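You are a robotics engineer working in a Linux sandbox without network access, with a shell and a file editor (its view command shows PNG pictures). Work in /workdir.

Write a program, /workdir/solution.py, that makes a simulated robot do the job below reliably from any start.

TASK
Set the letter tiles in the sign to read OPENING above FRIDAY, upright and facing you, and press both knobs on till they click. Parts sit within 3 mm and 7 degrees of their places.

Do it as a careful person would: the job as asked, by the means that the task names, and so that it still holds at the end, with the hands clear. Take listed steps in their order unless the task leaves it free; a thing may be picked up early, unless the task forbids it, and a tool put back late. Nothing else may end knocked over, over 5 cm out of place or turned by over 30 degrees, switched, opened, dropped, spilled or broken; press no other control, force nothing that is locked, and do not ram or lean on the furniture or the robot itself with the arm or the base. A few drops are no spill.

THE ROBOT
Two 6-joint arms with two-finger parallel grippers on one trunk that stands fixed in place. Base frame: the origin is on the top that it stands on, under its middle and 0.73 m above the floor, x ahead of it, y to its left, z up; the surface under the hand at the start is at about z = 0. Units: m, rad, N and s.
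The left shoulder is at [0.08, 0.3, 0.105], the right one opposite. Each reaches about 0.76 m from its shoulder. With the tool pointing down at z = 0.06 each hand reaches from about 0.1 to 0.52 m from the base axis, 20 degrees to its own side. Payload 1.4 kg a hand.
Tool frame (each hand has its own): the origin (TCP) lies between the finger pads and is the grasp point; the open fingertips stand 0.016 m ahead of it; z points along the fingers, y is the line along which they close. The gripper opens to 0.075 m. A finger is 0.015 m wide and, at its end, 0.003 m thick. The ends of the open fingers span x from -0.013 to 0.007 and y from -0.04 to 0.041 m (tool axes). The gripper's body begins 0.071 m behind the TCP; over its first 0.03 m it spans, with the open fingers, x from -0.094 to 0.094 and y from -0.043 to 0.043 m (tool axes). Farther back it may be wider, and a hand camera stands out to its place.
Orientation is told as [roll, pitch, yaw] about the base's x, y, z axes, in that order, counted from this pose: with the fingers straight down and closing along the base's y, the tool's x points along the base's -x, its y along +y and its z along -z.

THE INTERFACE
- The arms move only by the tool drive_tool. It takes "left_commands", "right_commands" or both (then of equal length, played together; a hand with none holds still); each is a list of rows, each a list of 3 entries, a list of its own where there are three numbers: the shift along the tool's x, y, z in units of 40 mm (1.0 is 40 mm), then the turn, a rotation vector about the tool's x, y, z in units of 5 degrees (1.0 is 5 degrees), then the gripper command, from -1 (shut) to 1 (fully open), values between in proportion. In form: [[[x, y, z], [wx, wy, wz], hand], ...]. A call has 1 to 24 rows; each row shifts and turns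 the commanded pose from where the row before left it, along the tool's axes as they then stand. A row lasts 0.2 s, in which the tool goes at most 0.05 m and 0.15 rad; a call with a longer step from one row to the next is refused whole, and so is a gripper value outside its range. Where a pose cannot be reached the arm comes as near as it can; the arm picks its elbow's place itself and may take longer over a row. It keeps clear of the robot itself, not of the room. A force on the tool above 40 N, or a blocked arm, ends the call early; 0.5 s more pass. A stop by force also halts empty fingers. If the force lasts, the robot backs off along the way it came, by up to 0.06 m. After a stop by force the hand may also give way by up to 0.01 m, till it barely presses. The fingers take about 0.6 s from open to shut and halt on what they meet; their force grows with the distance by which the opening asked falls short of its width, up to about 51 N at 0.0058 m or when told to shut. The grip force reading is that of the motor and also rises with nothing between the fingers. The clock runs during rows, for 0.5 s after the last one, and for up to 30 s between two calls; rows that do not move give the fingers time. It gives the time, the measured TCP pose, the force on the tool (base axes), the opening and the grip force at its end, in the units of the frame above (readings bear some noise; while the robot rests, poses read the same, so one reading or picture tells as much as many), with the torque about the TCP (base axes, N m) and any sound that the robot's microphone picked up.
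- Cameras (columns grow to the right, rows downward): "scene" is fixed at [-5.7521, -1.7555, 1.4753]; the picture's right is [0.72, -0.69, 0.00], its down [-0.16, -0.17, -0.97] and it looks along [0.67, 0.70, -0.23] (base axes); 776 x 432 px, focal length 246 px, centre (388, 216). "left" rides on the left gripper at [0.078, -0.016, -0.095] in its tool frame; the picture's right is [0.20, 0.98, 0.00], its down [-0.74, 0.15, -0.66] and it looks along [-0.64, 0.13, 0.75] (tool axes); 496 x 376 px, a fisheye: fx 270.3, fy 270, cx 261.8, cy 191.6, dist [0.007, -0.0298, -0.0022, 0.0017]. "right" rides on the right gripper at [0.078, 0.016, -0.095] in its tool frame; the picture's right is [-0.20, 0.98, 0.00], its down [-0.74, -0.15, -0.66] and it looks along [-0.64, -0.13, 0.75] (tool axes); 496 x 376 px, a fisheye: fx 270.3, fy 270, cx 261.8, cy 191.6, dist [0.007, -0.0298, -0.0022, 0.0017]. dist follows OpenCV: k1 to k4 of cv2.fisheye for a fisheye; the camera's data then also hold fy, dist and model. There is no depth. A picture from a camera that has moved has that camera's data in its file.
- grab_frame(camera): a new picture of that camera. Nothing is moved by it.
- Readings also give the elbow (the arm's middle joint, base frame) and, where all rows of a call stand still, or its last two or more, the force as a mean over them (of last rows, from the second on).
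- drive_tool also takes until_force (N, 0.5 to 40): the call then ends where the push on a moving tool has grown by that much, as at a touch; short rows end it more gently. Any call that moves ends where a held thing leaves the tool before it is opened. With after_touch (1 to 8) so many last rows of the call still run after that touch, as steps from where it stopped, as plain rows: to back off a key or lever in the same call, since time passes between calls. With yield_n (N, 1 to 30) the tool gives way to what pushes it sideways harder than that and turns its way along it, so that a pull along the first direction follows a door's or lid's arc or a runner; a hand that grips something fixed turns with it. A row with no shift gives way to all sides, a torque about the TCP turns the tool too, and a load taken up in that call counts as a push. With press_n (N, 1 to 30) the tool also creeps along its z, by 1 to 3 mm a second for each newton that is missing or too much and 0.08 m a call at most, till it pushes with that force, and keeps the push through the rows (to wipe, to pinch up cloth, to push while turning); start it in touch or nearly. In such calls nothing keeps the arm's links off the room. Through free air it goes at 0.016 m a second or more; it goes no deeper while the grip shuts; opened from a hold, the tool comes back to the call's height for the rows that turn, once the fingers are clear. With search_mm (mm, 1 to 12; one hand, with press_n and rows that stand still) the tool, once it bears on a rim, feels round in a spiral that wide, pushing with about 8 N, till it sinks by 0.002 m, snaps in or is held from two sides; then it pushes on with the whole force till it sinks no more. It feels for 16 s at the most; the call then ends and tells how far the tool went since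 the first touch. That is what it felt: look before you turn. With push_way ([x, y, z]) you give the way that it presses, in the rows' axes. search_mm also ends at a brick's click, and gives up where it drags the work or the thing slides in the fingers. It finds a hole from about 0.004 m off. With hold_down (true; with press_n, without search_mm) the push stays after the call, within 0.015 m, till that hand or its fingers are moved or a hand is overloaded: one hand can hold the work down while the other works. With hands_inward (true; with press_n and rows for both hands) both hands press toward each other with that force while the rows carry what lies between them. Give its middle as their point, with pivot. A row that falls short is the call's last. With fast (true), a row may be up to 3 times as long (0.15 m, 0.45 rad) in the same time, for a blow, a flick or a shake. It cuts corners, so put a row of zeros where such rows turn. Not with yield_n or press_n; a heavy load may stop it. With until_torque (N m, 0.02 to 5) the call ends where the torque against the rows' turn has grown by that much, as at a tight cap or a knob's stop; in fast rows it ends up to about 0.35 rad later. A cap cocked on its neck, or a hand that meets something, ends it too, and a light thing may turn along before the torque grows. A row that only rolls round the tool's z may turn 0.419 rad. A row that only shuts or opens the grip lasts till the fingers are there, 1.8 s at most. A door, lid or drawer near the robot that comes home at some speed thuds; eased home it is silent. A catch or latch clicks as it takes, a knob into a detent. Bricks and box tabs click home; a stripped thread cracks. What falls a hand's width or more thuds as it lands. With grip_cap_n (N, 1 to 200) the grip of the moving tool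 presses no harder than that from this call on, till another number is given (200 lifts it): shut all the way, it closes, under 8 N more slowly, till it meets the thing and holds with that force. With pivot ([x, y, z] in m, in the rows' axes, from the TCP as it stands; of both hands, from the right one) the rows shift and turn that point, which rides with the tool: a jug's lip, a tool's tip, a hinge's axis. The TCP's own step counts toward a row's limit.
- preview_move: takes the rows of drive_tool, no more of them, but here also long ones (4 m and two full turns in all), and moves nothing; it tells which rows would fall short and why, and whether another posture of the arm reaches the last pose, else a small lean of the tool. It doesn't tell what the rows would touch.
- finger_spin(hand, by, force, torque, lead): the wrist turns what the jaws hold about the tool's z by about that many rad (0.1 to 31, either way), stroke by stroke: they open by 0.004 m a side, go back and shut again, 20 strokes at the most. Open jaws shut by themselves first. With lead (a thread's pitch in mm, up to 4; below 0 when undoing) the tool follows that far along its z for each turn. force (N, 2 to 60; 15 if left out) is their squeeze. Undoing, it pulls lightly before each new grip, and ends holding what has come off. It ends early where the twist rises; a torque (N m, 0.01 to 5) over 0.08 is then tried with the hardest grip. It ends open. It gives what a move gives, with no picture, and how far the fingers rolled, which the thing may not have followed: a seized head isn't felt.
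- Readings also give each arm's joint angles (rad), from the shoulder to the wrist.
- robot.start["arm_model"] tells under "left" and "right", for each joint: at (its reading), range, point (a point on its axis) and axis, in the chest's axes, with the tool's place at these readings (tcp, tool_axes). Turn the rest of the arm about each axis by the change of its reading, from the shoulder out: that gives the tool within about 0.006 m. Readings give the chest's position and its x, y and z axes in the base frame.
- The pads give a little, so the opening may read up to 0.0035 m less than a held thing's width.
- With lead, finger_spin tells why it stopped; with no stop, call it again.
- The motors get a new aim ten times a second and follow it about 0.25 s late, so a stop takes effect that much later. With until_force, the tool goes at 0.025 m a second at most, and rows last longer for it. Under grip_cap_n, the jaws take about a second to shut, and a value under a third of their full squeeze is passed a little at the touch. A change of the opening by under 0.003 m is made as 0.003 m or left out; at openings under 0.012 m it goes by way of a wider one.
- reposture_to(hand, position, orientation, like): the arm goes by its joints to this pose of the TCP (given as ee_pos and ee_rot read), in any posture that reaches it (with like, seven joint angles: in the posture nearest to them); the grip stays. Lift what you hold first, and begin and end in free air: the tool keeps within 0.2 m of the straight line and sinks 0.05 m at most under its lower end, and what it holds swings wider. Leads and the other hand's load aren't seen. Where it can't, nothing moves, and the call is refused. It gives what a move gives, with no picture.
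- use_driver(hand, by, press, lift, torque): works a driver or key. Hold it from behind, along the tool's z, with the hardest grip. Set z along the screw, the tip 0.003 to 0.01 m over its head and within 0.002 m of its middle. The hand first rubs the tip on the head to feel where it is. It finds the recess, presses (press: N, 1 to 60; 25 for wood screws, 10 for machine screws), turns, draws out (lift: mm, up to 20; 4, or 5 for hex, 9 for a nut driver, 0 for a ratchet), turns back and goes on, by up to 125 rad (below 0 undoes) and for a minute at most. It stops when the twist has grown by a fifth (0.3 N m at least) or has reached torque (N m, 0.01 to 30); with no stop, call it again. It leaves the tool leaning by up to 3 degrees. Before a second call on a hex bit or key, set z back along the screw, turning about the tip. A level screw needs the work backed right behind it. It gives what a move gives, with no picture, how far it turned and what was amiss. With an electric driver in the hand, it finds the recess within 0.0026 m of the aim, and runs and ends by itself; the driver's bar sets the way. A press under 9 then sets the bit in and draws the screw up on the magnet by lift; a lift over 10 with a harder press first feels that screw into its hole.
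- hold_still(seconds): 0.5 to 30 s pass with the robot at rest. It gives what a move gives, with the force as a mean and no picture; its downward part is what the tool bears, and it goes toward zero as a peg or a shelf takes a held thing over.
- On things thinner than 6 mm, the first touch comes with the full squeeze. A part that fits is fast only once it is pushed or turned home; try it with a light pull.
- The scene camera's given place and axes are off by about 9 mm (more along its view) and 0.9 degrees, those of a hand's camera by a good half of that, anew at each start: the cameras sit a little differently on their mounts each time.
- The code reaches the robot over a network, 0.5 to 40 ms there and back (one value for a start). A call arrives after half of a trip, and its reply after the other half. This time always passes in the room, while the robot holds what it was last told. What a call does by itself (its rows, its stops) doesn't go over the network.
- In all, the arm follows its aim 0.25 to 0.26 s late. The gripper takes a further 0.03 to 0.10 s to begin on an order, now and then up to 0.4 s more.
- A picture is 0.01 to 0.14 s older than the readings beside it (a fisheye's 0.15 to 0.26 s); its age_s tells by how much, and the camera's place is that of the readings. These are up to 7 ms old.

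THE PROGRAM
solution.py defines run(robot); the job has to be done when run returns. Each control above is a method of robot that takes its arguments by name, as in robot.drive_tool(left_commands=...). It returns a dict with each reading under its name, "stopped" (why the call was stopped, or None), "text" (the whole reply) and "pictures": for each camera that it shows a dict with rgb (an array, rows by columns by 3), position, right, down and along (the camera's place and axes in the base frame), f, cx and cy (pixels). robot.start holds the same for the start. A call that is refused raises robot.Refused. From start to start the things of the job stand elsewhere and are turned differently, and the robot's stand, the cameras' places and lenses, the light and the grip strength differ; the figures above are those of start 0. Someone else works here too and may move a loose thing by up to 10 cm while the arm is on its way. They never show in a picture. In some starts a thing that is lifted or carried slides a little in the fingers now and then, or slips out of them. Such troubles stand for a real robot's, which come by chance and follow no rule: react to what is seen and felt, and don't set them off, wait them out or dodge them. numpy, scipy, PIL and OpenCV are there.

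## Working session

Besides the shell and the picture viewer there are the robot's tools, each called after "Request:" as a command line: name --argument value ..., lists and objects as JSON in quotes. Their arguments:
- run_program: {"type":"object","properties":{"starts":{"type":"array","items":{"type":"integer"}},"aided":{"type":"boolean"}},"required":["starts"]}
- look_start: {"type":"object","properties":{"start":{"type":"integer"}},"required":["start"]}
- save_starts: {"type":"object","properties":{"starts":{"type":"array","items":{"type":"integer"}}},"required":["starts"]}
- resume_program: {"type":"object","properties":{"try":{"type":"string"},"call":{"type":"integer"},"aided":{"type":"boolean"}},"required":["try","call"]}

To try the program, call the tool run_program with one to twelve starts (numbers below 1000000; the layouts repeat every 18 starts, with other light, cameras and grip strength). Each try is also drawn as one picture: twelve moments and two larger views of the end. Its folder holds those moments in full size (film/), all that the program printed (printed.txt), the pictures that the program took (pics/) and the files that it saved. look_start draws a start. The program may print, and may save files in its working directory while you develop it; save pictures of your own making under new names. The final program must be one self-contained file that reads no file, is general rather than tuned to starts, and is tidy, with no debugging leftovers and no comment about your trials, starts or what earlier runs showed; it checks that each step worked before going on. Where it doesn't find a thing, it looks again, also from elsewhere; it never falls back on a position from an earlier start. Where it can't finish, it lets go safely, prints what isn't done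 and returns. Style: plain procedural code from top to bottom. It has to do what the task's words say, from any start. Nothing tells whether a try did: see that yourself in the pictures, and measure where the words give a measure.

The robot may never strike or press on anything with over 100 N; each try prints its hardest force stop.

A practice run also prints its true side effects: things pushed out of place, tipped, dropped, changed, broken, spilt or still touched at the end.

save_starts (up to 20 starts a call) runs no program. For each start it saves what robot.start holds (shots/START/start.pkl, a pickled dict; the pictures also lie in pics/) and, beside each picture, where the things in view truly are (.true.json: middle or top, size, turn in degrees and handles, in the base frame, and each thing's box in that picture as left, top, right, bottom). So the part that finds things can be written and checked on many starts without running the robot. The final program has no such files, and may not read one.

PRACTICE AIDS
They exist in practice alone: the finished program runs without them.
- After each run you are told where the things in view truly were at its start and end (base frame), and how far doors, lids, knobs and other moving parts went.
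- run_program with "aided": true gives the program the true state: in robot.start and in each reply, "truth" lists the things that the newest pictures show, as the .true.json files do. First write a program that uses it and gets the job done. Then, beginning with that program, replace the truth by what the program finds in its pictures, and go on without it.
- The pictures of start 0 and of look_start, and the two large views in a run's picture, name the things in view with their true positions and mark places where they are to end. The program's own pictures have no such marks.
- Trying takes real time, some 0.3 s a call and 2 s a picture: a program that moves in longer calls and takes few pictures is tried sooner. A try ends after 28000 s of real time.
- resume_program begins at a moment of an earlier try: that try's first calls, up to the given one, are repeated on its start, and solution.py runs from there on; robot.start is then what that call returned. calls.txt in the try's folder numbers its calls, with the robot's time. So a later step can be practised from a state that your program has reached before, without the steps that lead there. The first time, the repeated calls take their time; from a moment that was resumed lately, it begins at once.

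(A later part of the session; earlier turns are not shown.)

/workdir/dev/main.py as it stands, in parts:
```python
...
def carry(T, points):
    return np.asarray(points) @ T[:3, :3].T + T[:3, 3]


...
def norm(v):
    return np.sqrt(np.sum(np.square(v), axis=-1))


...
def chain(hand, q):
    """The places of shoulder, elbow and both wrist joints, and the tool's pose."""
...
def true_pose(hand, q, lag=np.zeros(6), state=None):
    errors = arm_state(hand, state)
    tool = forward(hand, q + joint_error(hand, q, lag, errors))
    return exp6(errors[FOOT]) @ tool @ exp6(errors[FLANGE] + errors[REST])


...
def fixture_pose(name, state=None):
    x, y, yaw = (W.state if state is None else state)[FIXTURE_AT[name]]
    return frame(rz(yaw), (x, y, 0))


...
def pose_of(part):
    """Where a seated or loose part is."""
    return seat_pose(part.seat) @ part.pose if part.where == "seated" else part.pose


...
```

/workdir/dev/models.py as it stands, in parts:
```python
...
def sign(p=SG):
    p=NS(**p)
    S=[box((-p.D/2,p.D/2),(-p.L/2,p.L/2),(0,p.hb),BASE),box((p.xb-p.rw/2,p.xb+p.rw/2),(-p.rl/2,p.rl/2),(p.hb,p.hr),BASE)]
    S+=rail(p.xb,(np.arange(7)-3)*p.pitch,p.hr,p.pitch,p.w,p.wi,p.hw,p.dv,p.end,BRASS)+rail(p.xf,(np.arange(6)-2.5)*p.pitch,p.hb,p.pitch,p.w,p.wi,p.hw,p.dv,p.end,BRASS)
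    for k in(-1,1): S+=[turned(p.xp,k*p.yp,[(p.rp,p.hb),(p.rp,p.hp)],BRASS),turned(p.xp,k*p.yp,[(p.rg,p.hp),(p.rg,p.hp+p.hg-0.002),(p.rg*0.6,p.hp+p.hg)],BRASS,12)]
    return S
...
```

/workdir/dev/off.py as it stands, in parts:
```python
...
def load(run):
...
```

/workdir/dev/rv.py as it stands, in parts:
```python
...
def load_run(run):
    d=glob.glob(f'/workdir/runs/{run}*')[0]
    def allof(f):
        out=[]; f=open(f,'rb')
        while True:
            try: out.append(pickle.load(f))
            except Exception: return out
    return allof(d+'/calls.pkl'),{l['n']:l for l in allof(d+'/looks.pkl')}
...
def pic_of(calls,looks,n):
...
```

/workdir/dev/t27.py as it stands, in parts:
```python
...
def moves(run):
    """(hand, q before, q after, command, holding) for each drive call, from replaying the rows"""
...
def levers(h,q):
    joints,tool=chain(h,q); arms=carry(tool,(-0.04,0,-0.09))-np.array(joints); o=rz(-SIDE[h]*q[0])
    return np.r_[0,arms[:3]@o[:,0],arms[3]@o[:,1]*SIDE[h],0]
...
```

View /tmp/v.png

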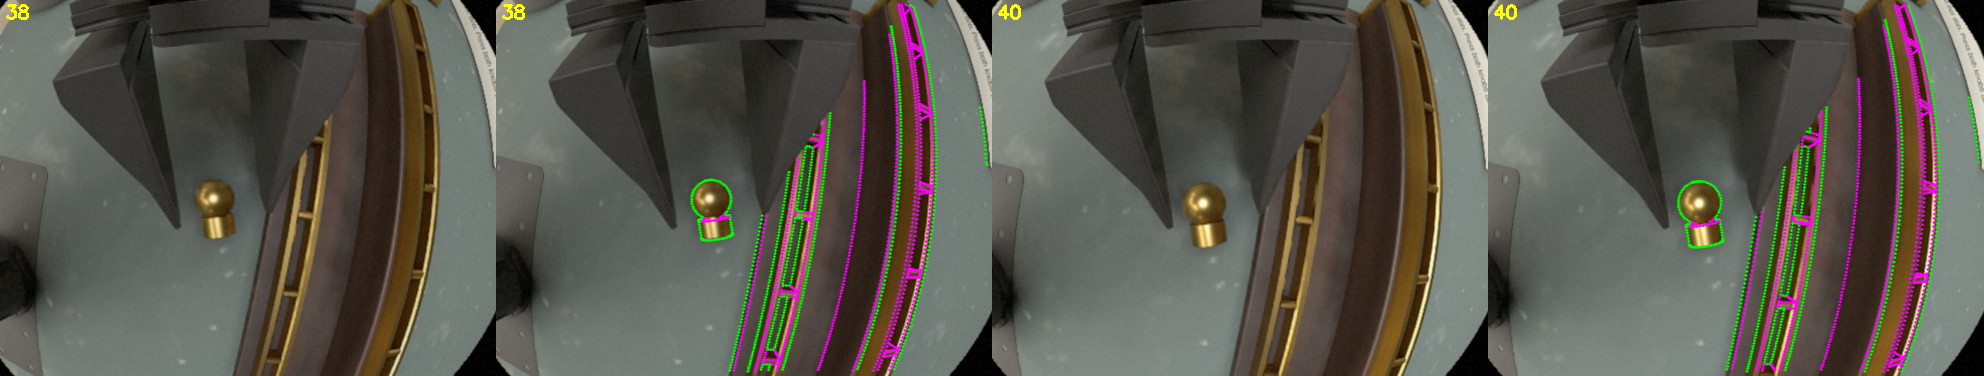

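```bash
cd /workdir/dev; cat > t30.py <<'E'
from rv import *
np.set_printoptions(precision=0,suppress=True,linewidth=200)
calls,looks=load_run('016_start54'); pic=pic_of(calls,looks,40)
pts={}
for p in W.parts:
    if p.shape is TILE and p.seat.fixture=='left':
        for y in(-22,22): pts[p.seat.name+str(y)]=carry(pose_of(p),np.array([0,y,66])*MM)
pts['post']=carry(fixture_pose('sign'),np.array([30,192,116])*MM)
for n in (37,39,41,43,49,51,53):
    r=calls[n][2]; q=np.delete(r['right_joint angles'],2); Tt=true_pose('right',q)
    L=sorted((norm(carry(inv(Tt),p)-(-0.04,0,-0.12)),k,carry(inv(Tt),p)/MM) for k,p in pts.items())[:3]
    print(n,r['right_wrist_force'],[(k,v) for _,k,v in L])
for n in (38,40,48,50,58): print(n,[(t['name'],t['centre'],t['yaw'],t['tilt']) for t in looks[n]['truth'] if 'holder' in t['name'] or 'tile' in t['name']])
print(calls[41][2]['text'])
print(calls[0][2]['arm_model']['right'])
E
python3 t30.py; cat ../runs/016_start54/printed.txt | tail -5
```

```text
37 [0.5, -0.2, 0.6] [('left 1.4-22', array([-122.,  -47., -128.])), ('left 1.422', array([-147.,  -78., -146.])), ('left 1.3-22', array([-152.,  -85., -150.]))]
39 [0.1, -2.3, 4.8] [('left 1.4-22', array([-115.,  -47., -137.])), ('left 1.422', array([-141.,  -78., -154.])), ('left 1.3-22', array([-147.,  -85., -158.]))]
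41 [-1.2, -2.9, 11.1] [('left 1.4-22', array([-114.,  -45., -141.])), ('left 1.422', array([-141.,  -76., -158.])), ('left 1.3-22', array([-147.,  -83., -162.]))]
43 [-2.5, -4.4, 10.1] [('left 1.4-22', array([-114.,  -45., -142.])), ('left 1.422', array([-141.,  -76., -157.])), ('left 1.3-22', array([-147.,  -83., -161.]))]
49 [-1.0, -1.9, 4.5] [('left 1.4-22', array([-119.,  -50., -134.])), ('left 1.422', array([-149.,  -80., -148.])), ('left 1.3-22', array([-155.,  -86., -151.]))]
51 [-0.2, -3.7, 8.0] [('left 1.4-22', array([-112.,  -55., -135.])), ('left 1.422', array([-143.,  -85., -146.])), ('left 1.3-22', array([-149.,  -92., -149.]))]
53 [-1.2, -4.1, 7.6] [('left 1.4-22', array([-114.,  -53., -137.])), ('left 1.422', array([-145.,  -82., -149.])), ('left 1.3-22', array([-152.,  -89., -151.]))]
38 [('letter d tile', [0.288, 0.147, 0.073], -115.0, 0), ('letter n tile', [0.265, 0.099, 0.073], -115.0, 0), ('letter a tile', [0.241, 0.05, 0.073], -115.0, 0), ('letter i tile', [0.218, 0.001, 0.073], -115.0, 0), ('letter r tile', [0.224, 0.177, 0.045], -115.0, 0), ('letter g tile', [0.201, 0.129, 0.045], -115.0, 0), ('letter o tile', [0.178, 0.08, 0.045], -115.0, 0), ('letter i tile', [0.364, -0.638, 0.073], -117.0, 0), ('letter f tile', [0.326, -0.558, 0.045], -117.0, 0), ('letter n tile', [0.302, -0.606, 0.045], -117.0, 0), ('tile holder', [0.221, 0.089, 0.026], -115.0, 0), ('tile holder', [0.37, -0.549, 0.026], -117.0, 0), ('letter s tile', [0.389, -0.589, 0.073], -117.0, 0)]
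40 [('letter d tile', [0.288, 0.148, 0.073], -115.0, 0), ('letter n tile', [0.265, 0.099, 0.073], -115.0, 0), ('letter a tile', [0.242, 0.05, 0.073], -115.0, 0), ('letter i tile', [0.218, 0.003, 0.073], -115.0, 2), ('letter r tile', [0.224, 0.177, 0.045], -115.0, 0), ('letter g tile', [0.201, 0.129, 0.045], -115.0, 0), ('letter o tile', [0.178, 0.08, 0.045], -115.0, 0), ('letter i tile', [0.364, -0.638, 0.073], -117.0, 0), ('letter f tile', [0.326, -0.558, 0.045], -117.0, 0), ('letter n tile', [0.302, -0.606, 0.045], -117.0, 0), ('tile holder', [0.221, 0.089, 0.026], -115.0, 0), ('tile holder', [0.37, -0.549, 0.026], -117.0, 0), ('letter s tile', [0.389, -0.589, 0.073], -117.0, 0)]
48 [('letter d tile', [0.288, 0.149, 0.073], -115.0, 0), ('letter n tile', [0.265, 0.101, 0.073], -115.0, 0), ('letter a tile', [0.243, 0.052, 0.073], -115.0, 0), ('letter i tile', [0.221, 0.004, 0.073], -115.0, 0), ('letter r tile', [0.225, 0.179, 0.045], -115.0, 0), ('letter g tile', [0.202, 0.13, 0.045], -115.0, 0), ('letter o tile', [0.179, 0.081, 0.045], -115.0, 0), ('letter i tile', [0.364, -0.638, 0.073], -117.0, 0), ('letter e tile', [0.351, -0.509, 0.045], -117.0, 0), ('letter f tile', [0.326, -0.558, 0.045], -117.0, 0), ('letter n tile', [0.302, -0.606, 0.045], -117.0, 0), ('tile holder', [0.222, 0.091, 0.026], -115.0, 0), ('tile holder', [0.37, -0.549, 0.026], -117.0, 0), ('letter s tile', [0.389, -0.589, 0.073], -117.0, 0)]
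50 [('letter d tile', [0.288, 0.149, 0.073], -115.0, 0), ('letter n tile', [0.266, 0.101, 0.073], -115.0, 0), ('letter a tile', [0.243, 0.052, 0.073], -115.0, 0), ('letter i tile', [0.221, 0.004, 0.073], -115.0, 1), ('letter r tile', [0.225, 0.179, 0.045], -115.0, 0), ('letter g tile', [0.202, 0.13, 0.045], -115.0, 0), ('letter o tile', [0.179, 0.081, 0.045], -115.0, 0), ('letter i tile', [0.364, -0.638, 0.073], -117.0, 0), ('letter f tile', [0.326, -0.558, 0.045], -117.0, 0), ('letter n tile', [0.302, -0.606, 0.045], -117.0, 0), ('tile holder', [0.222, 0.091, 0.026], -115.0, 0), ('tile holder', [0.37, -0.549, 0.026], -117.0, 0), ('letter s tile', [0.389, -0.589, 0.073], -117.0, 0)]
58 [('letter d tile', [0.289, 0.151, 0.073], -115.0, 0), ('letter n tile', [0.266, 0.102, 0.073], -115.0, 0), ('letter a tile', [0.244, 0.053, 0.073], -115.0, 0), ('letter i tile', [0.222, 0.005, 0.073], -116.0, 0), ('letter r tile', [0.226, 0.181, 0.045], -115.0, 0), ('letter g tile', [0.203, 0.132, 0.045], -115.0, 0), ('letter o tile', [0.18, 0.083, 0.045], -115.0, 0), ('letter i tile', [0.364, -0.638, 0.073], -117.0, 0), ('letter f tile', [0.326, -0.558, 0.045], -117.0, 0), ('letter n tile', [0.302, -0.606, 0.045], -117.0, 0), ('tile holder', [0.223, 0.092, 0.026], -115.0, 0), ('tile holder', [0.37, -0.549, 0.026], -117.0, 0), ('letter s tile', [0.389, -0.589, 0.073], -117.0, 0)]
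clock: 59.4
left_ee_pos: [0.1647, 0.5397, 0.2078]
left_ee_rot: [-0.011, -0.253, 1.173]
left_wrist_force: [1.3, 1.1, 1.2]
left_wrist_torque: [-0.04, 0.03, -0.05]
left_opening: 0.0745
left_gripper_force: 0.1
left_joint angles: [-1.166, -0.054, 0.0, 1.531, 1.412, 1.562, 0.007]
left_elbow: [0.0619, 0.305, 0.3689]
right_ee_pos: [0.2079, -0.1776, 0.0412]
right_ee_rot: [-0.12, 0.541, 1.846]
right_wrist_force: [-1.2, -2.9, 11.1]
right_wrist_torque: [-0.37, 0.13, 0.06]
right_opening: 0.039
right_gripper_force: 0.1
right_joint angles: [1.187, 0.182, 0.0, 2.197, 1.133, 1.991, -0.614]
right_elbow: [0.0849, -0.237, 0.365]
right joints allow a turn about the tool's z of: [2.793, -1.396]
the right forearm leant on something, up to 40 N
chest position: [0.0, -0.0002, 0.105]
chest axes: [[1.0, 0.0, 0.0003], [0.0, 1.0, 0.0], [-0.0003, 0.0, 1.0]]
head pan, tilt: [-0.26, 1.009]
hardest press of base, trunk or arm so far: 40 N
{'at': [0.01082, 0.43337, 0.0, 1.28317, 1.42471, 1.5584, 0.01571], 'range': [[-2.58309, 3.01942], [-1.53589, 2.05949], [0.0, 0.0], [0.03491, 3.05433], [-1.53589, 1.53589], [0.03491, 3.10669], [-2.05949, 2.05949]], 'point': [[0.06, -0.3, -0.0409], [0.08, -0.2998, 0.0], [0.08, -0.2998, 0.0], [0.1908, -0.2986, 0.2396], [0.4419, -0.2959, 0.2635], [0.4815, -0.2955, 0.1895], [0.442, -0.2955, 0.1542]], 'axis': [[0.0, 0.0, 1.0], [-0.0108, 0.9999, 0.0], [0.0, 0.0, 0.0], [-0.0108, 0.9999, 0.0], [-0.0108, 0.9999, 0.0], [-0.9999, -0.0108, -0.0004], [0.0003, 0.0124, -0.9999]], 'slides': [False, False, False, False, False, False, False], 'tcp': [0.398, -0.2936, 0.0232], 'tool_axes': [[-1.0, 0.0049, -0.0002], [0.0049, 0.9999, 0.0124], [0.0003, 0.0124, -0.9999]]}
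calls 105 real 347 cpu 46
```

```bash
cd /workdir/dev; cat > t31.py <<'E'
from rv import *
import glob,collections,re
keys=collections.Counter()
for run in sorted(glob.glob('/workdir/runs/01[2-9]*')):
    run=run.split('/')[-1]
    try: calls,looks=load_run(run)
    except Exception: continue
    for n,(name,k,r) in enumerate(calls):
        if isinstance(r,dict):
            for line in r['text'].split('\n'):
                key=re.sub(r'[-\d.]+','#',line.split(':')[0]); keys[key]+=1
                if 'leant' in line or 'bump' in line or 'struck' in line: print(run,n,line)
for k,v in keys.most_common(): print(v,k[:200])
E
python3 t31.py
```

```text
016_start54 39 the right forearm leant on something, up to 21 N
016_start54 41 the right forearm leant on something, up to 40 N
016_start54 42 the right forearm leant on something, up to 39 N
016_start54 43 the right forearm leant on something, up to 37 N
016_start54 44 the right forearm leant on something, up to 35 N
016_start54 45 the right forearm leant on something, up to 33 N
016_start54 46 the right forearm leant on something, up to 33 N
016_start54 49 the right forearm leant on something, up to 19 N
016_start54 51 the right forearm leant on something, up to 35 N
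016_start54 52 the right forearm leant on something, up to 35 N
016_start54 53 the right forearm leant on something, up to 33 N
016_start54 54 the right forearm leant on something, up to 33 N
016_start54 55 the right forearm leant on something, up to 30 N
016_start54 56 the right forearm leant on something, up to 29 N
4411 clock
4411 left_ee_pos
4411 left_ee_rot
4411 left_wrist_force
4411 left_wrist_torque
4411 left_opening
4411 left_gripper_force
4411 left_joint angles
4411 left_elbow
4411 right_ee_pos
4411 right_ee_rot
4411 right_wrist_force
4411 right_wrist_torque
4411 right_opening
4411 right_gripper_force
4411 right_joint angles
4411 right_elbow
4411 chest position
4411 chest axes
2738 right joints allow a turn about the tool's z of
2707 head pan, tilt
2263 taken
1836 left joints allow a turn about the tool's z of
569 every row is in reach
369 left_mean force
369 right_mean force
362 right hand would fall short
53 stops so far
46 hardest press of base, trunk or arm so far
14 the right forearm leant on something, up to # N
4 right hand out of reach, approached as far as the arm can
2 stopped in row # (right hand)
1 stopped in row # (left hand)
1 heard
```

```bash
cd /workdir/dev; cat > t32.py <<'E'
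from t27 import *
import pickle
from scipy.optimize import minimize
np.set_printoptions(precision=2,suppress=True,linewidth=200)
D=pickle.load(open('/tmp/moves.pkl','rb'))
def tiplev(h,q):
    joints,tool=chain(h,q); arms=tool[:3,3]-np.array(joints); o=rz(-SIDE[h]*q[0])
    return np.r_[0,arms[:3]@o[:,0],arms[3]@o[:,1]*SIDE[h],0]
S={}
for run,M in D.items():
    for h in SIDE:
        seq=[]
        for hh,n,q0,q1,C,F,o in M:
            if hh!=h: continue
            dC=np.diff(C,axis=0); d=np.zeros(6); size=np.zeros(6)
            for j in range(6):
                nz=np.flatnonzero(np.abs(dC[:,j])>0.01*DEG)
                if len(nz):
                    d[j]=np.sign(dC[nz[-1],j]); k=nz[-1]
                    while k>0 and dC[k-1,j]*d[j]>=-1e-5: k-=1
                    size[j]=abs(C[-1,j]-C[k,j])
            lag=(C[-1]-q1)/DEG
            ok=(d*(q1-q0)>0.2*DEG)&(size>0.3*DEG)&(norm(F[3:])<4.5)&((size>2.5*DEG)|(np.abs(C[-1]-C[0])>=size-1e-4))
            seq.append((q1,d,lag,ok,levers(h,q1)*10,tiplev(h,q1)*10*(1 if .02<o<.0265 and '014' not in run else 0.3 if o<.011 and o>.006 else 0),np.abs(q1-q0)/DEG,norm(C[1:,None]-C[None,1:]).max()>0 and len(C)))
        if len(seq)>30: S[run,h]=seq
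def evaluate(j,p,detail=False):
    p=np.abs(p); errs=[]
    for key,seq in S.items():
        x=np.array([p[7],p[8],0,p[9]*[0,-1,-1,-1,1,0][j],0,0,0]); P=np.diag(np.r_[p[0],p[1],p[2],p[3],0.1,p[4],p[5]]**2); last=seq[0][0]
        for q,d,lag,ok,lev,tl,mv,nrow in seq:
            keep=np.exp(-norm(q-last)/(p[10]*100*DEG)); last=q
            for i,s in ((5,p[4]),(6,p[5])):
                x[i]*=keep; P[i]*=keep; P[:,i]*=keep; P[i,i]+=(1-keep**2)*s*s
            if not ok[j]: continue
            H=np.array([d[j],d[j]*abs(lev[j]),lev[j],tl[j],1,1,d[j]]); e=lag[j]-H@x; errs.append((e,lag[j]-d[j]*FRICTION[j]/DEG,mv[j],d[j]))
            s=H@P@H+p[6]**2; s*=max(1,abs(e)/np.sqrt(s)/2); K=P@H/s; x=x+K*e; P=P-np.outer(K,H@P)
    e=np.array(errs)
    if detail: return e
    return np.mean(np.sqrt(e[:,0]**2+0.01))
for j in range(6):
    p0=np.array([.2,.05,.3,.5,.2,.1,.2,FRICTION[j]/DEG*.8,.05,.5,.5])
    r=minimize(lambda p:evaluate(j,p),p0,method='Powell',options=dict(maxfev=250,xtol=.05,ftol=.01)); e=evaluate(j,r.x,True)
    print(j+1,len(e),'rms new/old',np.sqrt((e[:,:2]**2).mean(0)),'p0',np.sqrt((evaluate(j,p0,True)[:,0]**2).mean()).round(2),np.abs(r.x))
    print('    by size',[ (a,len(v),(v[:,0]*v[:,3]).mean().round(2),v[:,0].std().round(2)) for a,b in((0,.6),(.6,1.5),(1.5,4),(4,12),(12,300)) for v in [e[(e[:,2]>a)&(e[:,2]<=b)]]])
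E
time python3 t32.py | sed 's/np.float64//g'
```

```text
1 1230 rms new/old [0.19 0.25] p0 0.19 [0.05 0.05 0.3  0.5  0.12 0.02 0.21 0.38 0.05 0.5  6.74]
    by size [(0, 122, (0.05), (0.15)), (0.6, 341, (-0.06), (0.16)), (1.5, 124, (-0.04), (0.17)), (4, 78, (0.01), (0.18)), (12, 565, (0.03), (0.21))]
2 1827 rms new/old [0.29 0.48] p0 0.37 [31327.73     0.       0.04     0.07     0.17     0.16     0.22     0.31     0.29     0.12    16.15]
    by size [(0, 288, (0.2), (0.32)), (0.6, 782, (0.02), (0.25)), (1.5, 387, (-0.05), (0.3)), (4, 158, (-0.02), (0.3)), (12, 212, (-0.04), (0.34))]
3 1411 rms new/old [0.39 0.47] p0 0.42 [ 0.32  0.04  0.05  0.02  0.22  0.07  0.24  0.68  0.07  0.05 16.84]
    by size [(0, 160, (0.09), (0.23)), (0.6, 241, (-0.1), (0.33)), (1.5, 159, (0.07), (0.44)), (4, 513, (0.04), (0.4)), (12, 338, (-0.0), (0.45))]
4 1496 rms new/old [0.3  0.36] p0 0.31 [ 0.01  0.02  0.02  0.21  0.17  0.12  0.22  0.65  0.28  0.82 12.55]
    by size [(0, 192, (0.08), (0.22)), (0.6, 344, (-0.06), (0.26)), (1.5, 237, (0.03), (0.37)), (4, 538, (0.08), (0.29)), (12, 185, (0.06), (0.32))]
5 1298 rms new/old [0.2  0.24] p0 0.22 [0.07 0.19 0.46 0.   0.08 0.08 0.15 0.59 0.85 0.6  1.39]
    by size [(0, 265, (0.07), (0.18)), (0.6, 593, (-0.03), (0.2)), (1.5, 192, (-0.01), (0.23)), (4, 151, (0.01), (0.23)), (12, 97, (0.09), (0.19))]
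6 1894 rms new/old [0.25 0.32] p0 0.25 [0.03 0.05 0.3  0.5  0.18 0.16 0.27 0.61 0.05 0.5  1.88]
    by size [(0, 250, (0.09), (0.19)), (0.6, 992, (-0.02), (0.21)), (1.5, 286, (-0.16), (0.39)), (4, 59, (0.02), (0.23)), (12, 307, (0.11), (0.25))]
real	1m7.453s
user	1m7.584s
sys	0m0.052s
```

```bash
cd /workdir/runs; for s in 55 63 67; do echo == $s; grep -v "nudge\|TRUTH" 016_start$s/log.txt | sed 's/| clock.*right_gripper_force[^/]*//' | cut -c1-190 | awk '/MOUNT/{p=1} /SHIFT/{p=0} p' | grep -v "loose\|pick knob" | head -60; done
```

```text
== 55
  36 MOUNT knob 1 right (0, -36, 0, 14) the left post A
  39 TROUBLE knob 1 is not where it was
  42 MOUNT knob 1 right (0, -36, 0, 14) the left post A
  43 REPLY None [('right hand out of reach, approached as far as the arm can', "row 13 (row 13: the arm would meet the robot's body; short by 0.004 m and 0.122 rad)")]
  43 TROUBLE the right arm was stopped: right hand out of reach, approached as far as the arm can
  45 MOUNT knob 1 right (0, -36, 0, 14) the left post A
  46 REPLY None [('right hand out of reach, approached as far as the arm can', "row 10 (row 10: the arm would meet the robot's body; short by 0.003 m and 0.052 rad)")]
  46 TROUBLE the right arm was stopped: right hand out of reach, approached as far as the arm can
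  48 MOUNT knob 1 right (0, -36, 0, 14) the left post A
  49 REPLY None [('right hand out of reach, approached as far as the arm can', "row 3 (row 3: the arm would meet the robot's body; short by 0.004 m and 0.017 rad)")]
  49 TROUBLE the right arm was stopped: right hand out of reach, approached as far as the arm can
  51 MOUNT knob 1 right (0, -36, 0, 14) the left post A
  52 REPLY None [('right hand out of reach, approached as far as the arm can', "row 3 (row 3: the arm would meet the robot's body; short by 0.006 m and 0.0 rad)")]
  52 TROUBLE the right arm was stopped: right hand out of reach, approached as far as the arm can
  69 MOUNT knob 2 left (0, -36, 0, 14) the right post B
  78 gripped 24.50
  80 held [-0.79 0.23 0.35] [-4.0 0.1 10.3] 0.89 93 0.38 0.38 [-0.06 0.23 0.15] [0.19 0.02 -0.03]
  83 above [1.6 -1.2 -3.7 6.7 23.1] held [-1.9 -0.2 0.2] [-3.5 0.1 9.8] 0.86 0.32 sign 0.99 161
  85 near [0.3 -1.2 -4.3 5.9 12.7] held [-1.7 -0.6 0.4] [-3.3 0.1 8.8] 0.84 0.34 sign 1.00 179
  86   aimed 16.00 [-0.7 -1.3 -2.2 5.1 12.5] [1.00 -0.80 -0.70]
  87   aimed 16.00 [-0.4 -0.7 -2.1 3.3 13.0] [1.1 -2.2 0.0]
  88   aimed 16.00 [-0.7 -0.9 -2.2 3.4 12.6] [0.70 -0.30 -0.20]
  89   aimed 16.00 [-1.2 -0.7 -1.1 2.3 13.6] [1.5 -1.8 -1.4]
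  90 aligned [-1.5 -2.5 -1.4 2.5 13.0] held [-0.71 0.83 0.90] [-3.2 -0.1 9.3] 0.80 0.35 sign 0.99 163
  91   aimed 8.00 [0.2 -0.9 -0.4 1.0 6.9] [2.6 -2.7 0.5]
  92   aimed 2.00 [0.1 -0.8 0.1 0.9 1.5] [1.8 -3.1 1.2]
  93   aimed -4.00 [0.19 -0.44 0.37 0.74 0.61] [2.0 -2.2 3.3]
  94 down [-1.6 -0.2 1.3 -0.5 1.3] held [0.64 -0.21 -0.12] [-3.6 0.1 9.6] 0.77 0.27 sign 0.99 171
  99 TROUBLE the right arm does not reach
  99 Traceback (most recent call last):
  File "/workdir/dev/harness.py", line 42, in install
    try: (job or main.run)(robot)
         ~~~~~~~~~~~~~~~~~^^^^^^^
  File "/workdir/dev/exp1.py", line 67, in job
== 63
  56 MOUNT knob 1 right (0, -36, 0, 14) the left post A
  66 gripped 24.30
  68 held [0.23 -0.19 0.27] [-5.6 -0.2 6.7] 0.86 104 0.30 0.30 [-0.02 0.08 -0.06] [-0.21 0.03 0.04]
  71 above [3.4 1.4 -8.4 -5.6 20.3] held [1.7 0.7 0.0] [-5.7 -0.4 7.7] 0.86 0.35 sign 0.97 184
  73 near [0.5 2.3 -8.0 -6.5 6.4] held [0.92 -0.46 -0.45] [-6.4 -0.4 8.4] 0.85 0.30 sign 0.97 192
  74   aimed 16.00 [1.0 1.1 -7.2 -6.5 8.4] [1.4 1.6 -0.1]
  75   aimed 16.00 [0.6 1.6 -7.6 -6.4 8.1] [0.90 0.80 -0.60]
  76   aimed 16.00 [0.8 1.0 -7.3 -6.5 8.5] [1.0 1.2 0.1]
  77   aimed 16.00 [0.4 1.3 -7.3 -6.6 9.3] [0.9 1.4 -0.4]
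  78 aligned [0.6 1.9 -7.8 -7.7 8.7] held [0.60 0.16 -0.28] [-6.0 -0.3 7.9] 0.88 0.33 sign 0.94 195
  79   aimed 8.00 [0.9 3.4 -6.2 -8.9 0.8] [-1.9 -2.5 1.7]
  80   aimed 2.00 [1.7 3.0 -7.4 -8.4 -1.5] [-5.0 -5.9 4.9]
  81   aimed -4.00 [1.1 2.1 -7.1 -8.5 -2.0] [-6.8 -6.9 11.9]
  82 down [1.8 0.5 -7.1 -7.4 -0.9] held [2.1 -0.1 0.4] [-6.3 -0.4 8.3] 0.88 0.25 sign 0.93 203
  83 press 6 [-5.4 -6.3 5.9] / right_joint angles: [0.822, -0.035, 0.0, 2.012, 0.436, 1.665, 0.042] / right_elbow: [0.067, -0.2919, 0.369] / right joints allow a turn about the tool's z of: 
  83 [1.9 0.5 -7.3 -7.5 -1.1]
  84 pressed [1.7 0.7 -7.2 -7.7 -0.6] held [1.8 0.0 0.3] [-6.3 -0.3 8.2] 0.84 0.26 sign 0.93 203
  85 press 12 [-6.6 -6.9 12.7] / right_joint angles: [0.822, -0.038, 0.0, 2.018, 0.428, 1.667, 0.042] / right_elbow: [0.067, -0.293, 0.3691] / right joints allow a turn about the tool's z of
  85 [1.4 0.6 -6.7 -7.9 -0.7]
  86 pressed [1.6 0.2 -7.2 -7.6 -0.8] held [2.1 -0.0 0.2] [-6.2 -0.4 8.2] 0.85 0.28 sign 0.94 202
  87 press 20 [-11.7 -11.8 18.7] / right_joint angles: [0.822, -0.051, 0.0, 2.061, 0.374, 1.667, 0.044] / right_elbow: [0.0639, -0.2949, 0.3691] / right joints allow a turn about the tool's 
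  87 [0.7 -0.9 -6.7 -7.0 -4.6]
  88 pressed [0.1 -0.1 -6.5 -7.0 -2.2] held [1.2 0.3 0.0] [-5.8 -0.3 7.8] 0.86 0.28 sign 0.93 199
  89 REPLY stopped in row 8 (right hand): the force on the tool passed its limit at 43 N (the readings are from after the stop); the commanded pose is now the measured one []
  89 press 30 [-2.1 -0.8 0.8] / right_joint angles: [0.824, -0.093, 0.0, 2.122, 0.293, 1.679, 0.042] / right_elbow: [0.0569, -0.3031, 0.3681] / right joints allow a turn about the tool's z o
  89 [-2.8 -2.3 -4.1 -6.9 2.7]
  90 pressed [-3.6 -2.5 -6.4 -7.8 -0.3] held [0.70 -0.72 -0.22] [-5.4 -0.3 6.8] 0.89 0.31 sign 0.92 185
== 67
  55 MOUNT knob 1 right (0, -36, 0, 14) the left post A
  64 gripped 24.50
  66 held [-0.28 0.25 -0.39] [-4.1 -0.1 8.0] 0.94 100 0.32 0.33 [-0.8 1.7 -0.5] [-0.16 -0.01 -0.01]
  69 above [0.6 1.7 -2.6 -6.4 24.4] held [-0.82 -0.35 -0.15] [-4.7 -0.1 8.7] 0.92 0.42 sign 0.99 184
  71 near [1.8 1.9 -8.1 -8.1 10.7] held [-0.49 -0.76 -0.53] [-3.1 -0.2 7.7] 0.97 0.37 sign 0.93 223
  72   aimed 16.00 [1.5 2.1 -7.9 -7.7 10.8] [-2.0 -3.0 8.2]
  73   aimed 16.00 [1.1 2.4 -8.1 -7.6 10.8] [-2.3 -3.8 6.9]
  74   aimed 16.00 [0.7 2.7 -7.8 -7.9 10.2] [-2.1 -3.7 7.3]
  75   aimed 16.00 [0.4 2.9 -7.8 -8.0 10.2] [-4.4 -4.5 6.0]
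  76 aligned [-0.2 3.7 -7.4 -8.3 10.5] held [-1.4 -0.7 -0.6] [-3.2 -0.1 7.9] 0.97 0.35 sign 0.92 215
  77   aimed 8.00 [1.7 2.1 -7.9 -8.4 10.3] [-5.3 -5.3 8.8]
  78   aimed 2.00 [0.8 1.3 -7.5 -8.7 9.2] [-8.9 -7.5 15.9]
  79   aimed -4.00 [0.2 0.7 -8.3 -8.5 9.2] [-7.6 -7.7 14.0]
  80 down [0.6 -0.3 -8.2 -7.4 9.7] held [-0.40 -0.83 -0.33] [-3.2 -0.1 7.9] 0.97 0.36 sign 0.95 219
  81 press 6 [-6.7 -6.0 5.4] / right_joint angles: [0.857, -0.103, 0.0, 2.005, 0.394, 1.623, -0.019] / right_elbow: [0.0548, -0.3059, 0.3681] / right joints allow a turn about the tool's z o
  81 [0.7 -0.4 -7.7 -6.7 10.4]
  82 pressed [1.0 -0.4 -7.9 -6.9 9.8] held [-0.17 -0.51 -0.25] [-3.5 -0.2 8.0] 0.97 0.36 sign 0.96 218
  83 press 12 [-7.4 -8.7 13.6] / right_joint angles: [0.857, -0.103, 0.0, 2.007, 0.393, 1.623, -0.019] / right_elbow: [0.0551, -0.305, 0.3679] / right joints allow a turn about the tool's z 
  83 [1.0 -0.3 -8.1 -7.1 9.1]
  84 pressed [0.8 -0.4 -7.9 -7.0 9.5] held [-0.24 -0.69 -0.31] [-3.4 -0.2 8.0] 0.97 0.37 sign 0.95 219
  85 press 20 [-3.1 -3.2 9.1] / right_joint angles: [0.855, -0.082, 0.0, 2.049, 0.248, 1.627, -0.019] / right_elbow: [0.059, -0.3009, 0.3679] / right joints allow a turn about the tool's z o
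  85 [-2.5 -3.8 8.1 7.7 6.8]
  86 pressed [2.3 1.6 8.4 8.4 10.0] held [0.00 0.00 0.00] [-6.9 -0.2 9.4] 0.59 0.24 sign 0.94 190
  87 press 30 [0.4 2.3 5.9] / right_joint angles: [0.85, -0.003, 0.0, 2.185, -0.049, 1.628, -0.019] / right_elbow: [0.073, -0.286, 0.3692] / right joints allow a turn about the tool's z of: 
  87 [-0.9 -1.9 25.9 24.0 -27.0]
  88 pressed [-0.8 -1.8 26.0 24.0 -28.5] held [0.00 0.00 -0.00] [-6.9 -0.2 9.4] 0.00 0.00 sign 0.83 261
 110 MOUNT knob 2 right (0, -36, 0, 14) the right post B
 117 gripped 24.50
 119 held [-0.61 -0.01 -0.58] [-4.5 -0.2 7.3] 0.91 107 0.34 0.34 [0.2 -1.4 0.2] [0.25 -0.01 0.00]
 122 above [1.6 1.0 -5.1 1.3 27.8] held [-2.0 0.6 -0.4] [-4.5 -0.0 7.4] 0.79 0.26 sign 0.99 196
 124 near [1.7 -0.5 -6.3 -0.9 12.7] held [-2.0 1.4 -0.3] [-4.2 -0.1 7.1] 0.77 0.25 sign 0.99 235
 125   aimed 16.00 [0.8 -1.0 -3.0 0.6 14.6] [1.4 0.1 0.7]
 126   aimed 16.00 [0.5 -1.4 -1.8 2.2 15.1] [1.3 -0.7 0.7]
 127   aimed 16.00 [0.6 -0.3 -2.2 0.8 15.1] [2.2 0.1 0.3]
 128   aimed 16.00 [0.7 -0.4 -2.8 0.2 14.3] [1.1 0.4 0.3]
 129 aligned [0.1 -0.4 -1.9 0.2 14.9] held [-1.7 1.0 -0.3] [-4.4 -0.1 7.2] 0.79 0.26 sign 0.98 222
 130   aimed 8.00 [-0.8 -0.3 0.4 -0.3 7.3] [1.7 -1.3 1.5]
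 131   aimed 2.00 [0.1 -0.9 0.7 0.2 1.0] [-2.0 0.5 4.4]
 132   aimed -4.00 [-0.16 -0.45 0.55 0.16 0.17] [-4.1 2.0 8.3]
 133 down [-0.54 -0.59 0.52 -0.20 0.90] held [-1.6 0.8 -0.3] [-3.8 -0.1 6.9] 0.79 0.24 sign 0.94 247
 144 tips [0.3 0.3 -3.2] [-1.1 0.4 3.5]
 145 tips [0.8 0.1 -2.7] [0.8 -0.2 6.5]
 146 press 6 [0.4 0.0 7.4] / right_joint angles: [-0.304, 0.208, 0.0, 1.459, 1.41, 1.599, -0.098] / right_elbow: [0.131, -0.322, 0.363] / right joints allow a turn about the tool's z of: [2.
 146 tips [0.8 -0.1 -2.7]
 148 press 12 [1.5 -0.3 14.6] / right_joint angles: [-0.304, 0.208, 0.0, 1.464, 1.41, 1.595, -0.098] / right_elbow: [0.131, -0.322, 0.363] / right joints allow a turn about the tool's z of: 
 148 tips [1.0 0.9 -2.5]
 150 REPLY None [('heard', 'snap')]
 150 press 20 [3.2 -0.6 19.4] / right_joint angles: [-0.304, 0.183, 0.0, 1.496, 1.374, 1.597, -0.101] / right_elbow: [0.1251, -0.32, 0.3651] / right joints allow a turn about the tool's z of
 150 tips [0.1 0.4 -1.4]
 152 press 30 [1.0 0.0 29.1] / right_joint angles: [-0.304, 0.152, 0.0, 1.543, 1.332, 1.597, -0.101] / right_elbow: [0.1171, -0.3178, 0.3662] / right joints allow a turn about the tool's z o
 152 tips [1.7 0.5 1.5]
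```

```bash
cd /workdir/runs; grep -v nudge 014_start38/log.txt | awk '$1>=333 && $1<=352' | cut -c1-190; echo; grep -v nudge 014_start42/log.txt | awk '$1>=300' | cut -c1-190 | tail -32; echo;  awk '$1>=128 && $1<=148' 014_start36/log.txt | cut -c1-190; cd ../dev; python3 t20.py 014_start36 014_start45 014_start51 | cut -c1-150
```

```text
 333   aimed [-0.1 -0.2 10.3] [0.22 0.75 -0.65] [-3.2 6.0 -2.6]
 334   aimed [-0.73 0.17 0.20] [0.9 1.1 -0.8] [-0.70 0.80 1.00]
 335 seat left tile A sign 2.5 [-0.15 0.06 0.63] [0.9 1.2 -0.8] 0.79 0.96 0.31 0.31 [0.56 0.05 0.12] [-0.2 1.6 0.3]
 338 left tile A [-0.1 0.1 -1.3] [-0.13 0.38 -0.58] 0.94
 338 tile N: left 1.2 to sign 1.4 with the left hand (-1, 20) 1.06
 340 pick left tile N [0.4 -2.2 -3.7] 0.74 0.28 [-0.03 -0.22 -0.27]
 342 TROUBLE the left fixture is not seen where it was
 345 tile N: left 1.2 to sign 1.4 with the left hand (-1, 20) 1.06
 347 pick left tile N [1.9 -4.3 2.1] 0.77 0.31 [-0.05 -0.21 0.01]
 349 pick left tile N [-2.1 -0.6 3.3] 0.38 0.14
 350 pick left tile N [-0.04 0.24 0.50] 0.38 0.14

 301 seat right tile I sign 1.5 [-1.8 2.9 79.0] [0.4 -10.0 -0.0] 0.73 0.93 0.24 0.23 [0.67 -0.01 -0.06] [-0.08 -0.41 0.67]
 304 seat right tile I sign 1.5 [-0.9 -7.2 16.6] [-0.85 0.96 -0.68] 0.83 0.86 0.30 0.31 [-0.84 -0.05 0.03] [0.08 0.04 -0.69]
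 305   aimed [-0.7 -1.1 16.7] [0.4 1.0 -0.3] [3.0 4.3 1.8]
 306   aimed [-1.0 -1.4 16.6] [0.4 1.1 -0.3] [1.4 3.7 -0.1]
 307   aimed [-1.0 -1.4 16.8] [0.4 1.1 -0.3] [-1.2 -1.7 -1.4]
 308   aimed [0.8 1.2 17.1] [0.83 0.77 -0.33] [-0.6 -1.3 1.7]
 309   aimed [-0.2 -0.4 10.8] [0.4 1.1 -0.3] [2.4 4.5 1.2]
 310 seat right tile I sign 1.5 [-0.6 -0.0 10.4] [0.48 0.94 -0.47] 0.82 0.85 0.27 0.28 [-0.85 -0.02 -0.00] [0.04 -0.24 -0.61]
 311   aimed [-0.4 -0.4 9.4] [0.40 0.82 -0.17] [2.5 5.5 1.9]
 312   aimed [-1.3 1.1 2.1] [0.0 1.1 0.3] [-3.6 -4.1 -1.2]
 313 seat right tile I sign 1.5 [-0.2 0.5 2.2] [-0.1 1.1 0.2] 0.78 0.89 0.27 0.26 [-0.03 0.01 -0.04] [-0.06 -0.35 0.07]
 316 left tile I [-0.43 0.26 0.47] [-0.55 0.47 -0.27] 0.99
 316 tile D: left 1.1 to sign 2.4 with the left hand (1, 0) 1.61
 319 pick left tile D [0.6 4.8 -3.0] 0.86 0.36 [0.09 -0.10 0.88]
 321 pick left tile D [1.3 2.7 1.1] 0.67 0.31
 322 pick left tile D [-3.8 -0.6 -0.6] 0.67 0.31
 323 pick left tile D [-0.4 -1.5 -2.9] 0.67 0.31
 329 seat left tile D sign 2.4 [-2.4 -1.9 76.3] [0.59 0.45 -0.17] 0.78 0.79 0.28 0.31 [-0.59 -0.17 -0.03] [0.3 -1.8 -1.5]
 332 seat left tile D sign 2.4 [-2.0 -6.0 18.5] [-9.8 0.4 0.4] 0.50 0.71 0.21 0.28 [-10.2 -0.1 0.1] [0.1 -8.4 -0.6]
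 332 TROUBLE the left arm does not reach slot sign 2.4
 335 TROUBLE the left arm does not reach slot sign 2.4
 338 TROUBLE the left arm does not reach slot sign 2.4

 129 left tile F [-0.39 0.11 -0.29] [-0.10 0.96 0.51] 0.96
 129 tile I: right 1.4 to sign 1.5 with the right hand (-1, 10) 1.11
 132 pick right tile I [-7.2 14.2 -0.9] 0.80 0.37 [-0.08 0.00 -0.23]
 134 pick right tile I [-6.9 5.3 -24.6] 0.90 0.40
 135    nudge [0.0 0.0 5.8 -3.1 0.0 0.0] [0.0 -2.3 4.4 -3.5 0.1 0.0] [0.4 3.2 2.2 -0.2 -0.2 0.6]
 135 pick right tile I [-6.7 4.8 -22.2] 0.90 0.40
 136    nudge [0.0 2.0 1.8 0.0 -0.2 0.0] [0.00 -0.23 0.17 -0.23 -0.11 0.00] [0.4 3.1 2.8 0.0 -1.1 0.6]
 136 pick right tile I [-7.1 5.2 -23.2] 0.90 0.40
 137    nudge [0.0 3.2 -0.0 1.7 -0.2 0.0] [-0.11 0.00 0.29 0.23 0.11 0.11] [0.5 4.3 2.5 2.4 -1.3 0.5]
 139 TROUBLE tile I is not gripped
 142 tile I: right 1.4 to sign 1.5 with the right hand (-1, 10) 1.11
 144 pick right tile I [2.6 -0.4 5.0] 0.84 0.40 [-0.1 -9.4 0.0]
 146 pick right tile I [3.6 -3.5 3.2] 0.44 0.27
 147    nudge [0.0 -0.6 0.0 -1.0 0.4 0.0] [0.00 0.00 0.11 -0.97 0.46 0.11] [0.3 -1.9 0.4 -0.6 0.7 0.4]
 147 pick right tile I [1.3 -0.5 4.3] 0.44 0.27
 148    nudge [0.00 -0.60 0.00 0.00 0.00 0.42] [0.11 -0.11 0.11 -0.23 0.34 0.69] [0.2 -2.0 0.3 -0.4 0.4 0.5]
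 148 pick right tile I [1.0 0.7 4.1] 0.44 0.27
014_start36 {'sign drawing': ([0.642, 0.112, 0.133], [0.42, 0.193, 0.265], [0.0, 0.265])}
(55, 'tile O', 'right', 'way', -1) 2 at [  31.1  149.3   87.9] err [-0.1 -0.7 -1.3] sd [ 0.2  0.0  0.3] yaw 0.3
(79, 'tile P', 'right', 'way', -1) 2 at [ 29.7  99.2  89.1] err [-0.5 -2.0 -0.1] sd [ 0.3  0.2  0.2] yaw 0.3
(101, 'tile N', 'right', 'way', 1) 2 at [ 30.3 -99.2  87.4] err [ 0.3 -0.1 -1.4] sd [ 0.9  0.2  0.1] yaw 0.2
(120, 'tile F', 'right', 'way', -1) 3 at [-29.8 124.9  44.4] err [ 0.2 -0.7 -0.9] sd [ 0.2  0.7  0.4] yaw -0.0
(157, 'tile I', 'right', 'way', 1) 6 at [ 30.5 -51.1  86.9] err [ 0.5 -1.8 -2.9] sd [ 0.7  0.4  0.5] yaw 0.1
(199, 'tile E', 'right', 'way', -1) 2 at [ 30.0  49.0  89.1] err [-0.3 -0.6  0.5] sd [ 0.3  0.6  0.4] yaw -0.3
(219, 'tile N', 'right', 'way', -1) 2 at [29.3 -0.1 88.0] err [-1.0 -0.3 -1.4] sd [ 0.3  0.2  0.4] yaw 0.4
(236, 'tile I', 'right', 'way', -1) 3 at [-30.0  25.2  44.6] err [-0.0  0.7 -0.8] sd [ 0.6  0.5  0.3] yaw 0.3
(257, 'tile D', 'right', 'way', -1) 3 at [-30.1 -25.5  44.6] err [-0.1  0.5 -0.4] sd [ 0.3  0.2  0.3] yaw 0.1
(280, 'tile R', 'left', 'way', 1) 3 at [-30.3  71.2  44.2] err [-0.3  0.0 -1.5] sd [ 0.4  2.0  0.2] yaw 0.3
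(302, 'tile A', 'right', 'way', -1) 3 at [-29.7 -75.3  45.4] err [ 0.3 -0.2 -1.0] sd [ 1.0  0.5  0.3] yaw 0.2
(327, 'tile G', 'right', 'way', -1) 2 at [  29.8 -151.7   88.8] err [-0.3 -1.8 -0.2] sd [ 0.2  0.0  0.0] yaw -0.1
(348, 'tile Y', 'right', 'way', -1) 2 at [ -30.7 -126.1   45.6] err [-0.5 -1.8  0.4] sd [ 0.8  0.2  0.2] yaw -0.1
014_start45 {'sign drawing': ([0.584, 0.084, 0.133], [0.42, 0.193, 0.265], [0.0, 0.265])}
(59, 'tile O', 'right', 'way', -1) 3 at [  31.1  152.1   86.5] err [ 0.1  2.0 -2.5] sd [ 0.9  0.7  0.5] yaw 0.1
(83, 'tile P', 'right', 'way', -1) 5 at [  30.6  100.0   89.2] err [ 0.6 -0.9 -0.1] sd [ 0.8  0.6  0.3] yaw 0.0
(115, 'tile N', 'right', 'way', 1) 2 at [ 30.4 -99.7  88.9] err [ 0.7  1.5 -0.0] sd [ 0.7  0.2  0.1] yaw -0.0
(133, 'tile Y', 'right', 'way', 1) 4 at [ -28.8 -124.9   45.9] err [ 0.4 -0.8  0.1] sd [ 1.0  0.2  0.2] yaw 0.2
(160, 'tile F', 'right', 'way', -1) 3 at [-29.0 125.5  44.8] err [ 0.8  0.5 -0.2] sd [ 0.6  0.1  0.2] yaw 0.1
(182, 'tile E', 'right', 'way', -1) 2 at [ 30.4  49.0  87.5] err [-0.2 -0.1 -2.0] sd [ 0.7  0.1  0.5] yaw -0.2
(205, 'tile N', 'right', 'way', -1) 2 at [ 30.5   0.2  85.9] err [-0.0 -0.8 -2.5] sd [ 0.5  0.0  0.6] yaw 0.3
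(223, 'tile I', 'right', 'way', -1) 4 at [-28.9  24.7  44.9] err [ 0.0 -0.2 -0.9] sd [ 0.4  0.3  0.5] yaw -0.0
(273, 'tile I', 'right', 'way', -1) 2 at [ 29.5 -49.5  88.6] err [-0.7  1.0 -0.9] sd [ 0.2  0.6  0.6] yaw 0.6
(291, 'tile D', 'right', 'way', -1) 3 at [-28.9 -24.9  44.4] err [ 0.1  0.4 -0.8] sd [ 0.9  0.4  0.3] yaw 0.0
(314, 'tile G', 'left', 'way', 1) 9 at [-29.2  75.0  47.2] err [ 0.9  2.7 -1.7] sd [ 0.6  0.8  0.8] yaw -0.2
(354, 'tile G', 'right', 'way', -1) 3 at [  29.9 -151.1   88.8] err [-0.1 -1.6 -0.5] sd [ 0.3  0.5  0.2] yaw -0.1
(376, 'tile A', 'right', 'way', -1) 5 at [-29.7 -73.6  44.5] err [ 0.2  0.8 -1.0] sd [ 0.6  0.9  0.7] yaw 0.5
(407, 'tile R', 'left', 'way', 1) 3 at [-30.5  76.2  45.0] err [ 0.7  2.6 -1.0] sd [ 1.0  0.9  0.6] yaw -0.1
014_start51 {}
(55, 'tile G', 'left', 'way', -1) 3 at [-30.2  76.0  44.3] err [-0.2  0.6 -0.7] sd [ 0.7  0.3  0.3] yaw 0.0
(72, 'tile G', 'left', 'way', 1) 4 at [  30.4 -152.1   87.7] err [ 0.5  0.1 -2.5] sd [ 0.3  0.2  1.1] yaw -0.5
(103, 'tile O', 'left', 'way', -1) 2 at [  30.3  150.5   87.9] err [-0.1  0.1 -1.2] sd [ 0.4  0.4  0.1] yaw 0.2
(123, 'tile A', 'left', 'way', -1) 2 at [-30.4 126.8  45.5] err [-0.0  1.7  0.2] sd [ 0.7  0.1  0.3] yaw -0.1
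(138, 'tile A', 'left', 'way', 1) 4 at [-29.2 -74.9  45.9] err [ 0.7  1.2 -0.1] sd [ 0.4  0.6  0.4] yaw -0.1
(161, 'tile R', 'left', 'way', -1) 3 at [-29.7  75.8  44.6] err [ 0.2  0.3 -0.5] sd [ 0.7  0.3  0.2] yaw 0.1
(182, 'tile N', 'left', 'way', -1) 2 at [ 30.5   1.6  93.0] err [-0.4  1.5  4.5] sd [ 0.9  0.2  0.5] yaw -0.1
(203, 'tile E', 'right', 'way', -1) 6 at [ -29.7 -127.0   45.7] err [-0.4 -1.2  0.1] sd [ 0.3  0.5  0.3] yaw 0.3
(235, 'tile E', 'left', 'way', 1) 3 at [ 31.0  49.7  88.3] err [ 1.0  0.7 -0.7] sd [ 0.6  0.7  0.2] yaw -0.0
(259, 'tile I', 'left', 'way', -1) 4 at [-29.2  24.5  45.7] err [-0.1  0.5  0.3] sd [ 0.5  0.3  0.3] yaw -0.3
(287, 'tile I', 'right', 'way', -1) 6 at [ 30.4 -52.0  89.6] err [-0.5 -1.4  0.5] sd [ 0.4  0.4  0.6] yaw 0.4
(326, 'tile D', 'left', 'way', -1) 3 at [-29.6 -29.9  53.8] err [ 0.2 -1.0 -2.2] sd [ 0.2  1.0  0.5] yaw -0.2
(350, 'tile P', 'right', 'way', -1) 3 at [ -30.6 -125.9   44.2] err [-0.3 -1.3 -0.8] sd [ 0.4  0.7  0.2] yaw -0.1
(372, 'tile P', 'left', 'way', 1) 3 at [  29.8  100.7   88.3] err [ 0.7  0.7 -0.7] sd [ 0.6  0.5  0.5] yaw 0.5
(399, 'tile N', 'right', 'way', -1) 4 at [  29.9 -100.4   88.6] err [-0.9 -0.7 -0.7] sd [ 0.2  0.1  0.5] yaw 0.4
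(425, 'tile F', 'right', 'way', -1) 8 at [ -30.4 -126.4   44.6] err [-0.5 -1.5 -0.9] sd [ 0.3  0.8  0.4] yaw 0.4
(459, 'tile F', 'left', 'way', 1) 4 at [-30.5 125.3  47.9] err [ 0.3  2.1  1.4] sd [ 0.7  0.7  0.5] yaw 0.2
(484, 'tile Y', 'right', 'way', -1) 3 at [ -29.8 -125.1   47.0] err [-0.4 -1.4  0.0] sd [ 0.4  0.3  0.6] yaw 0.1
```

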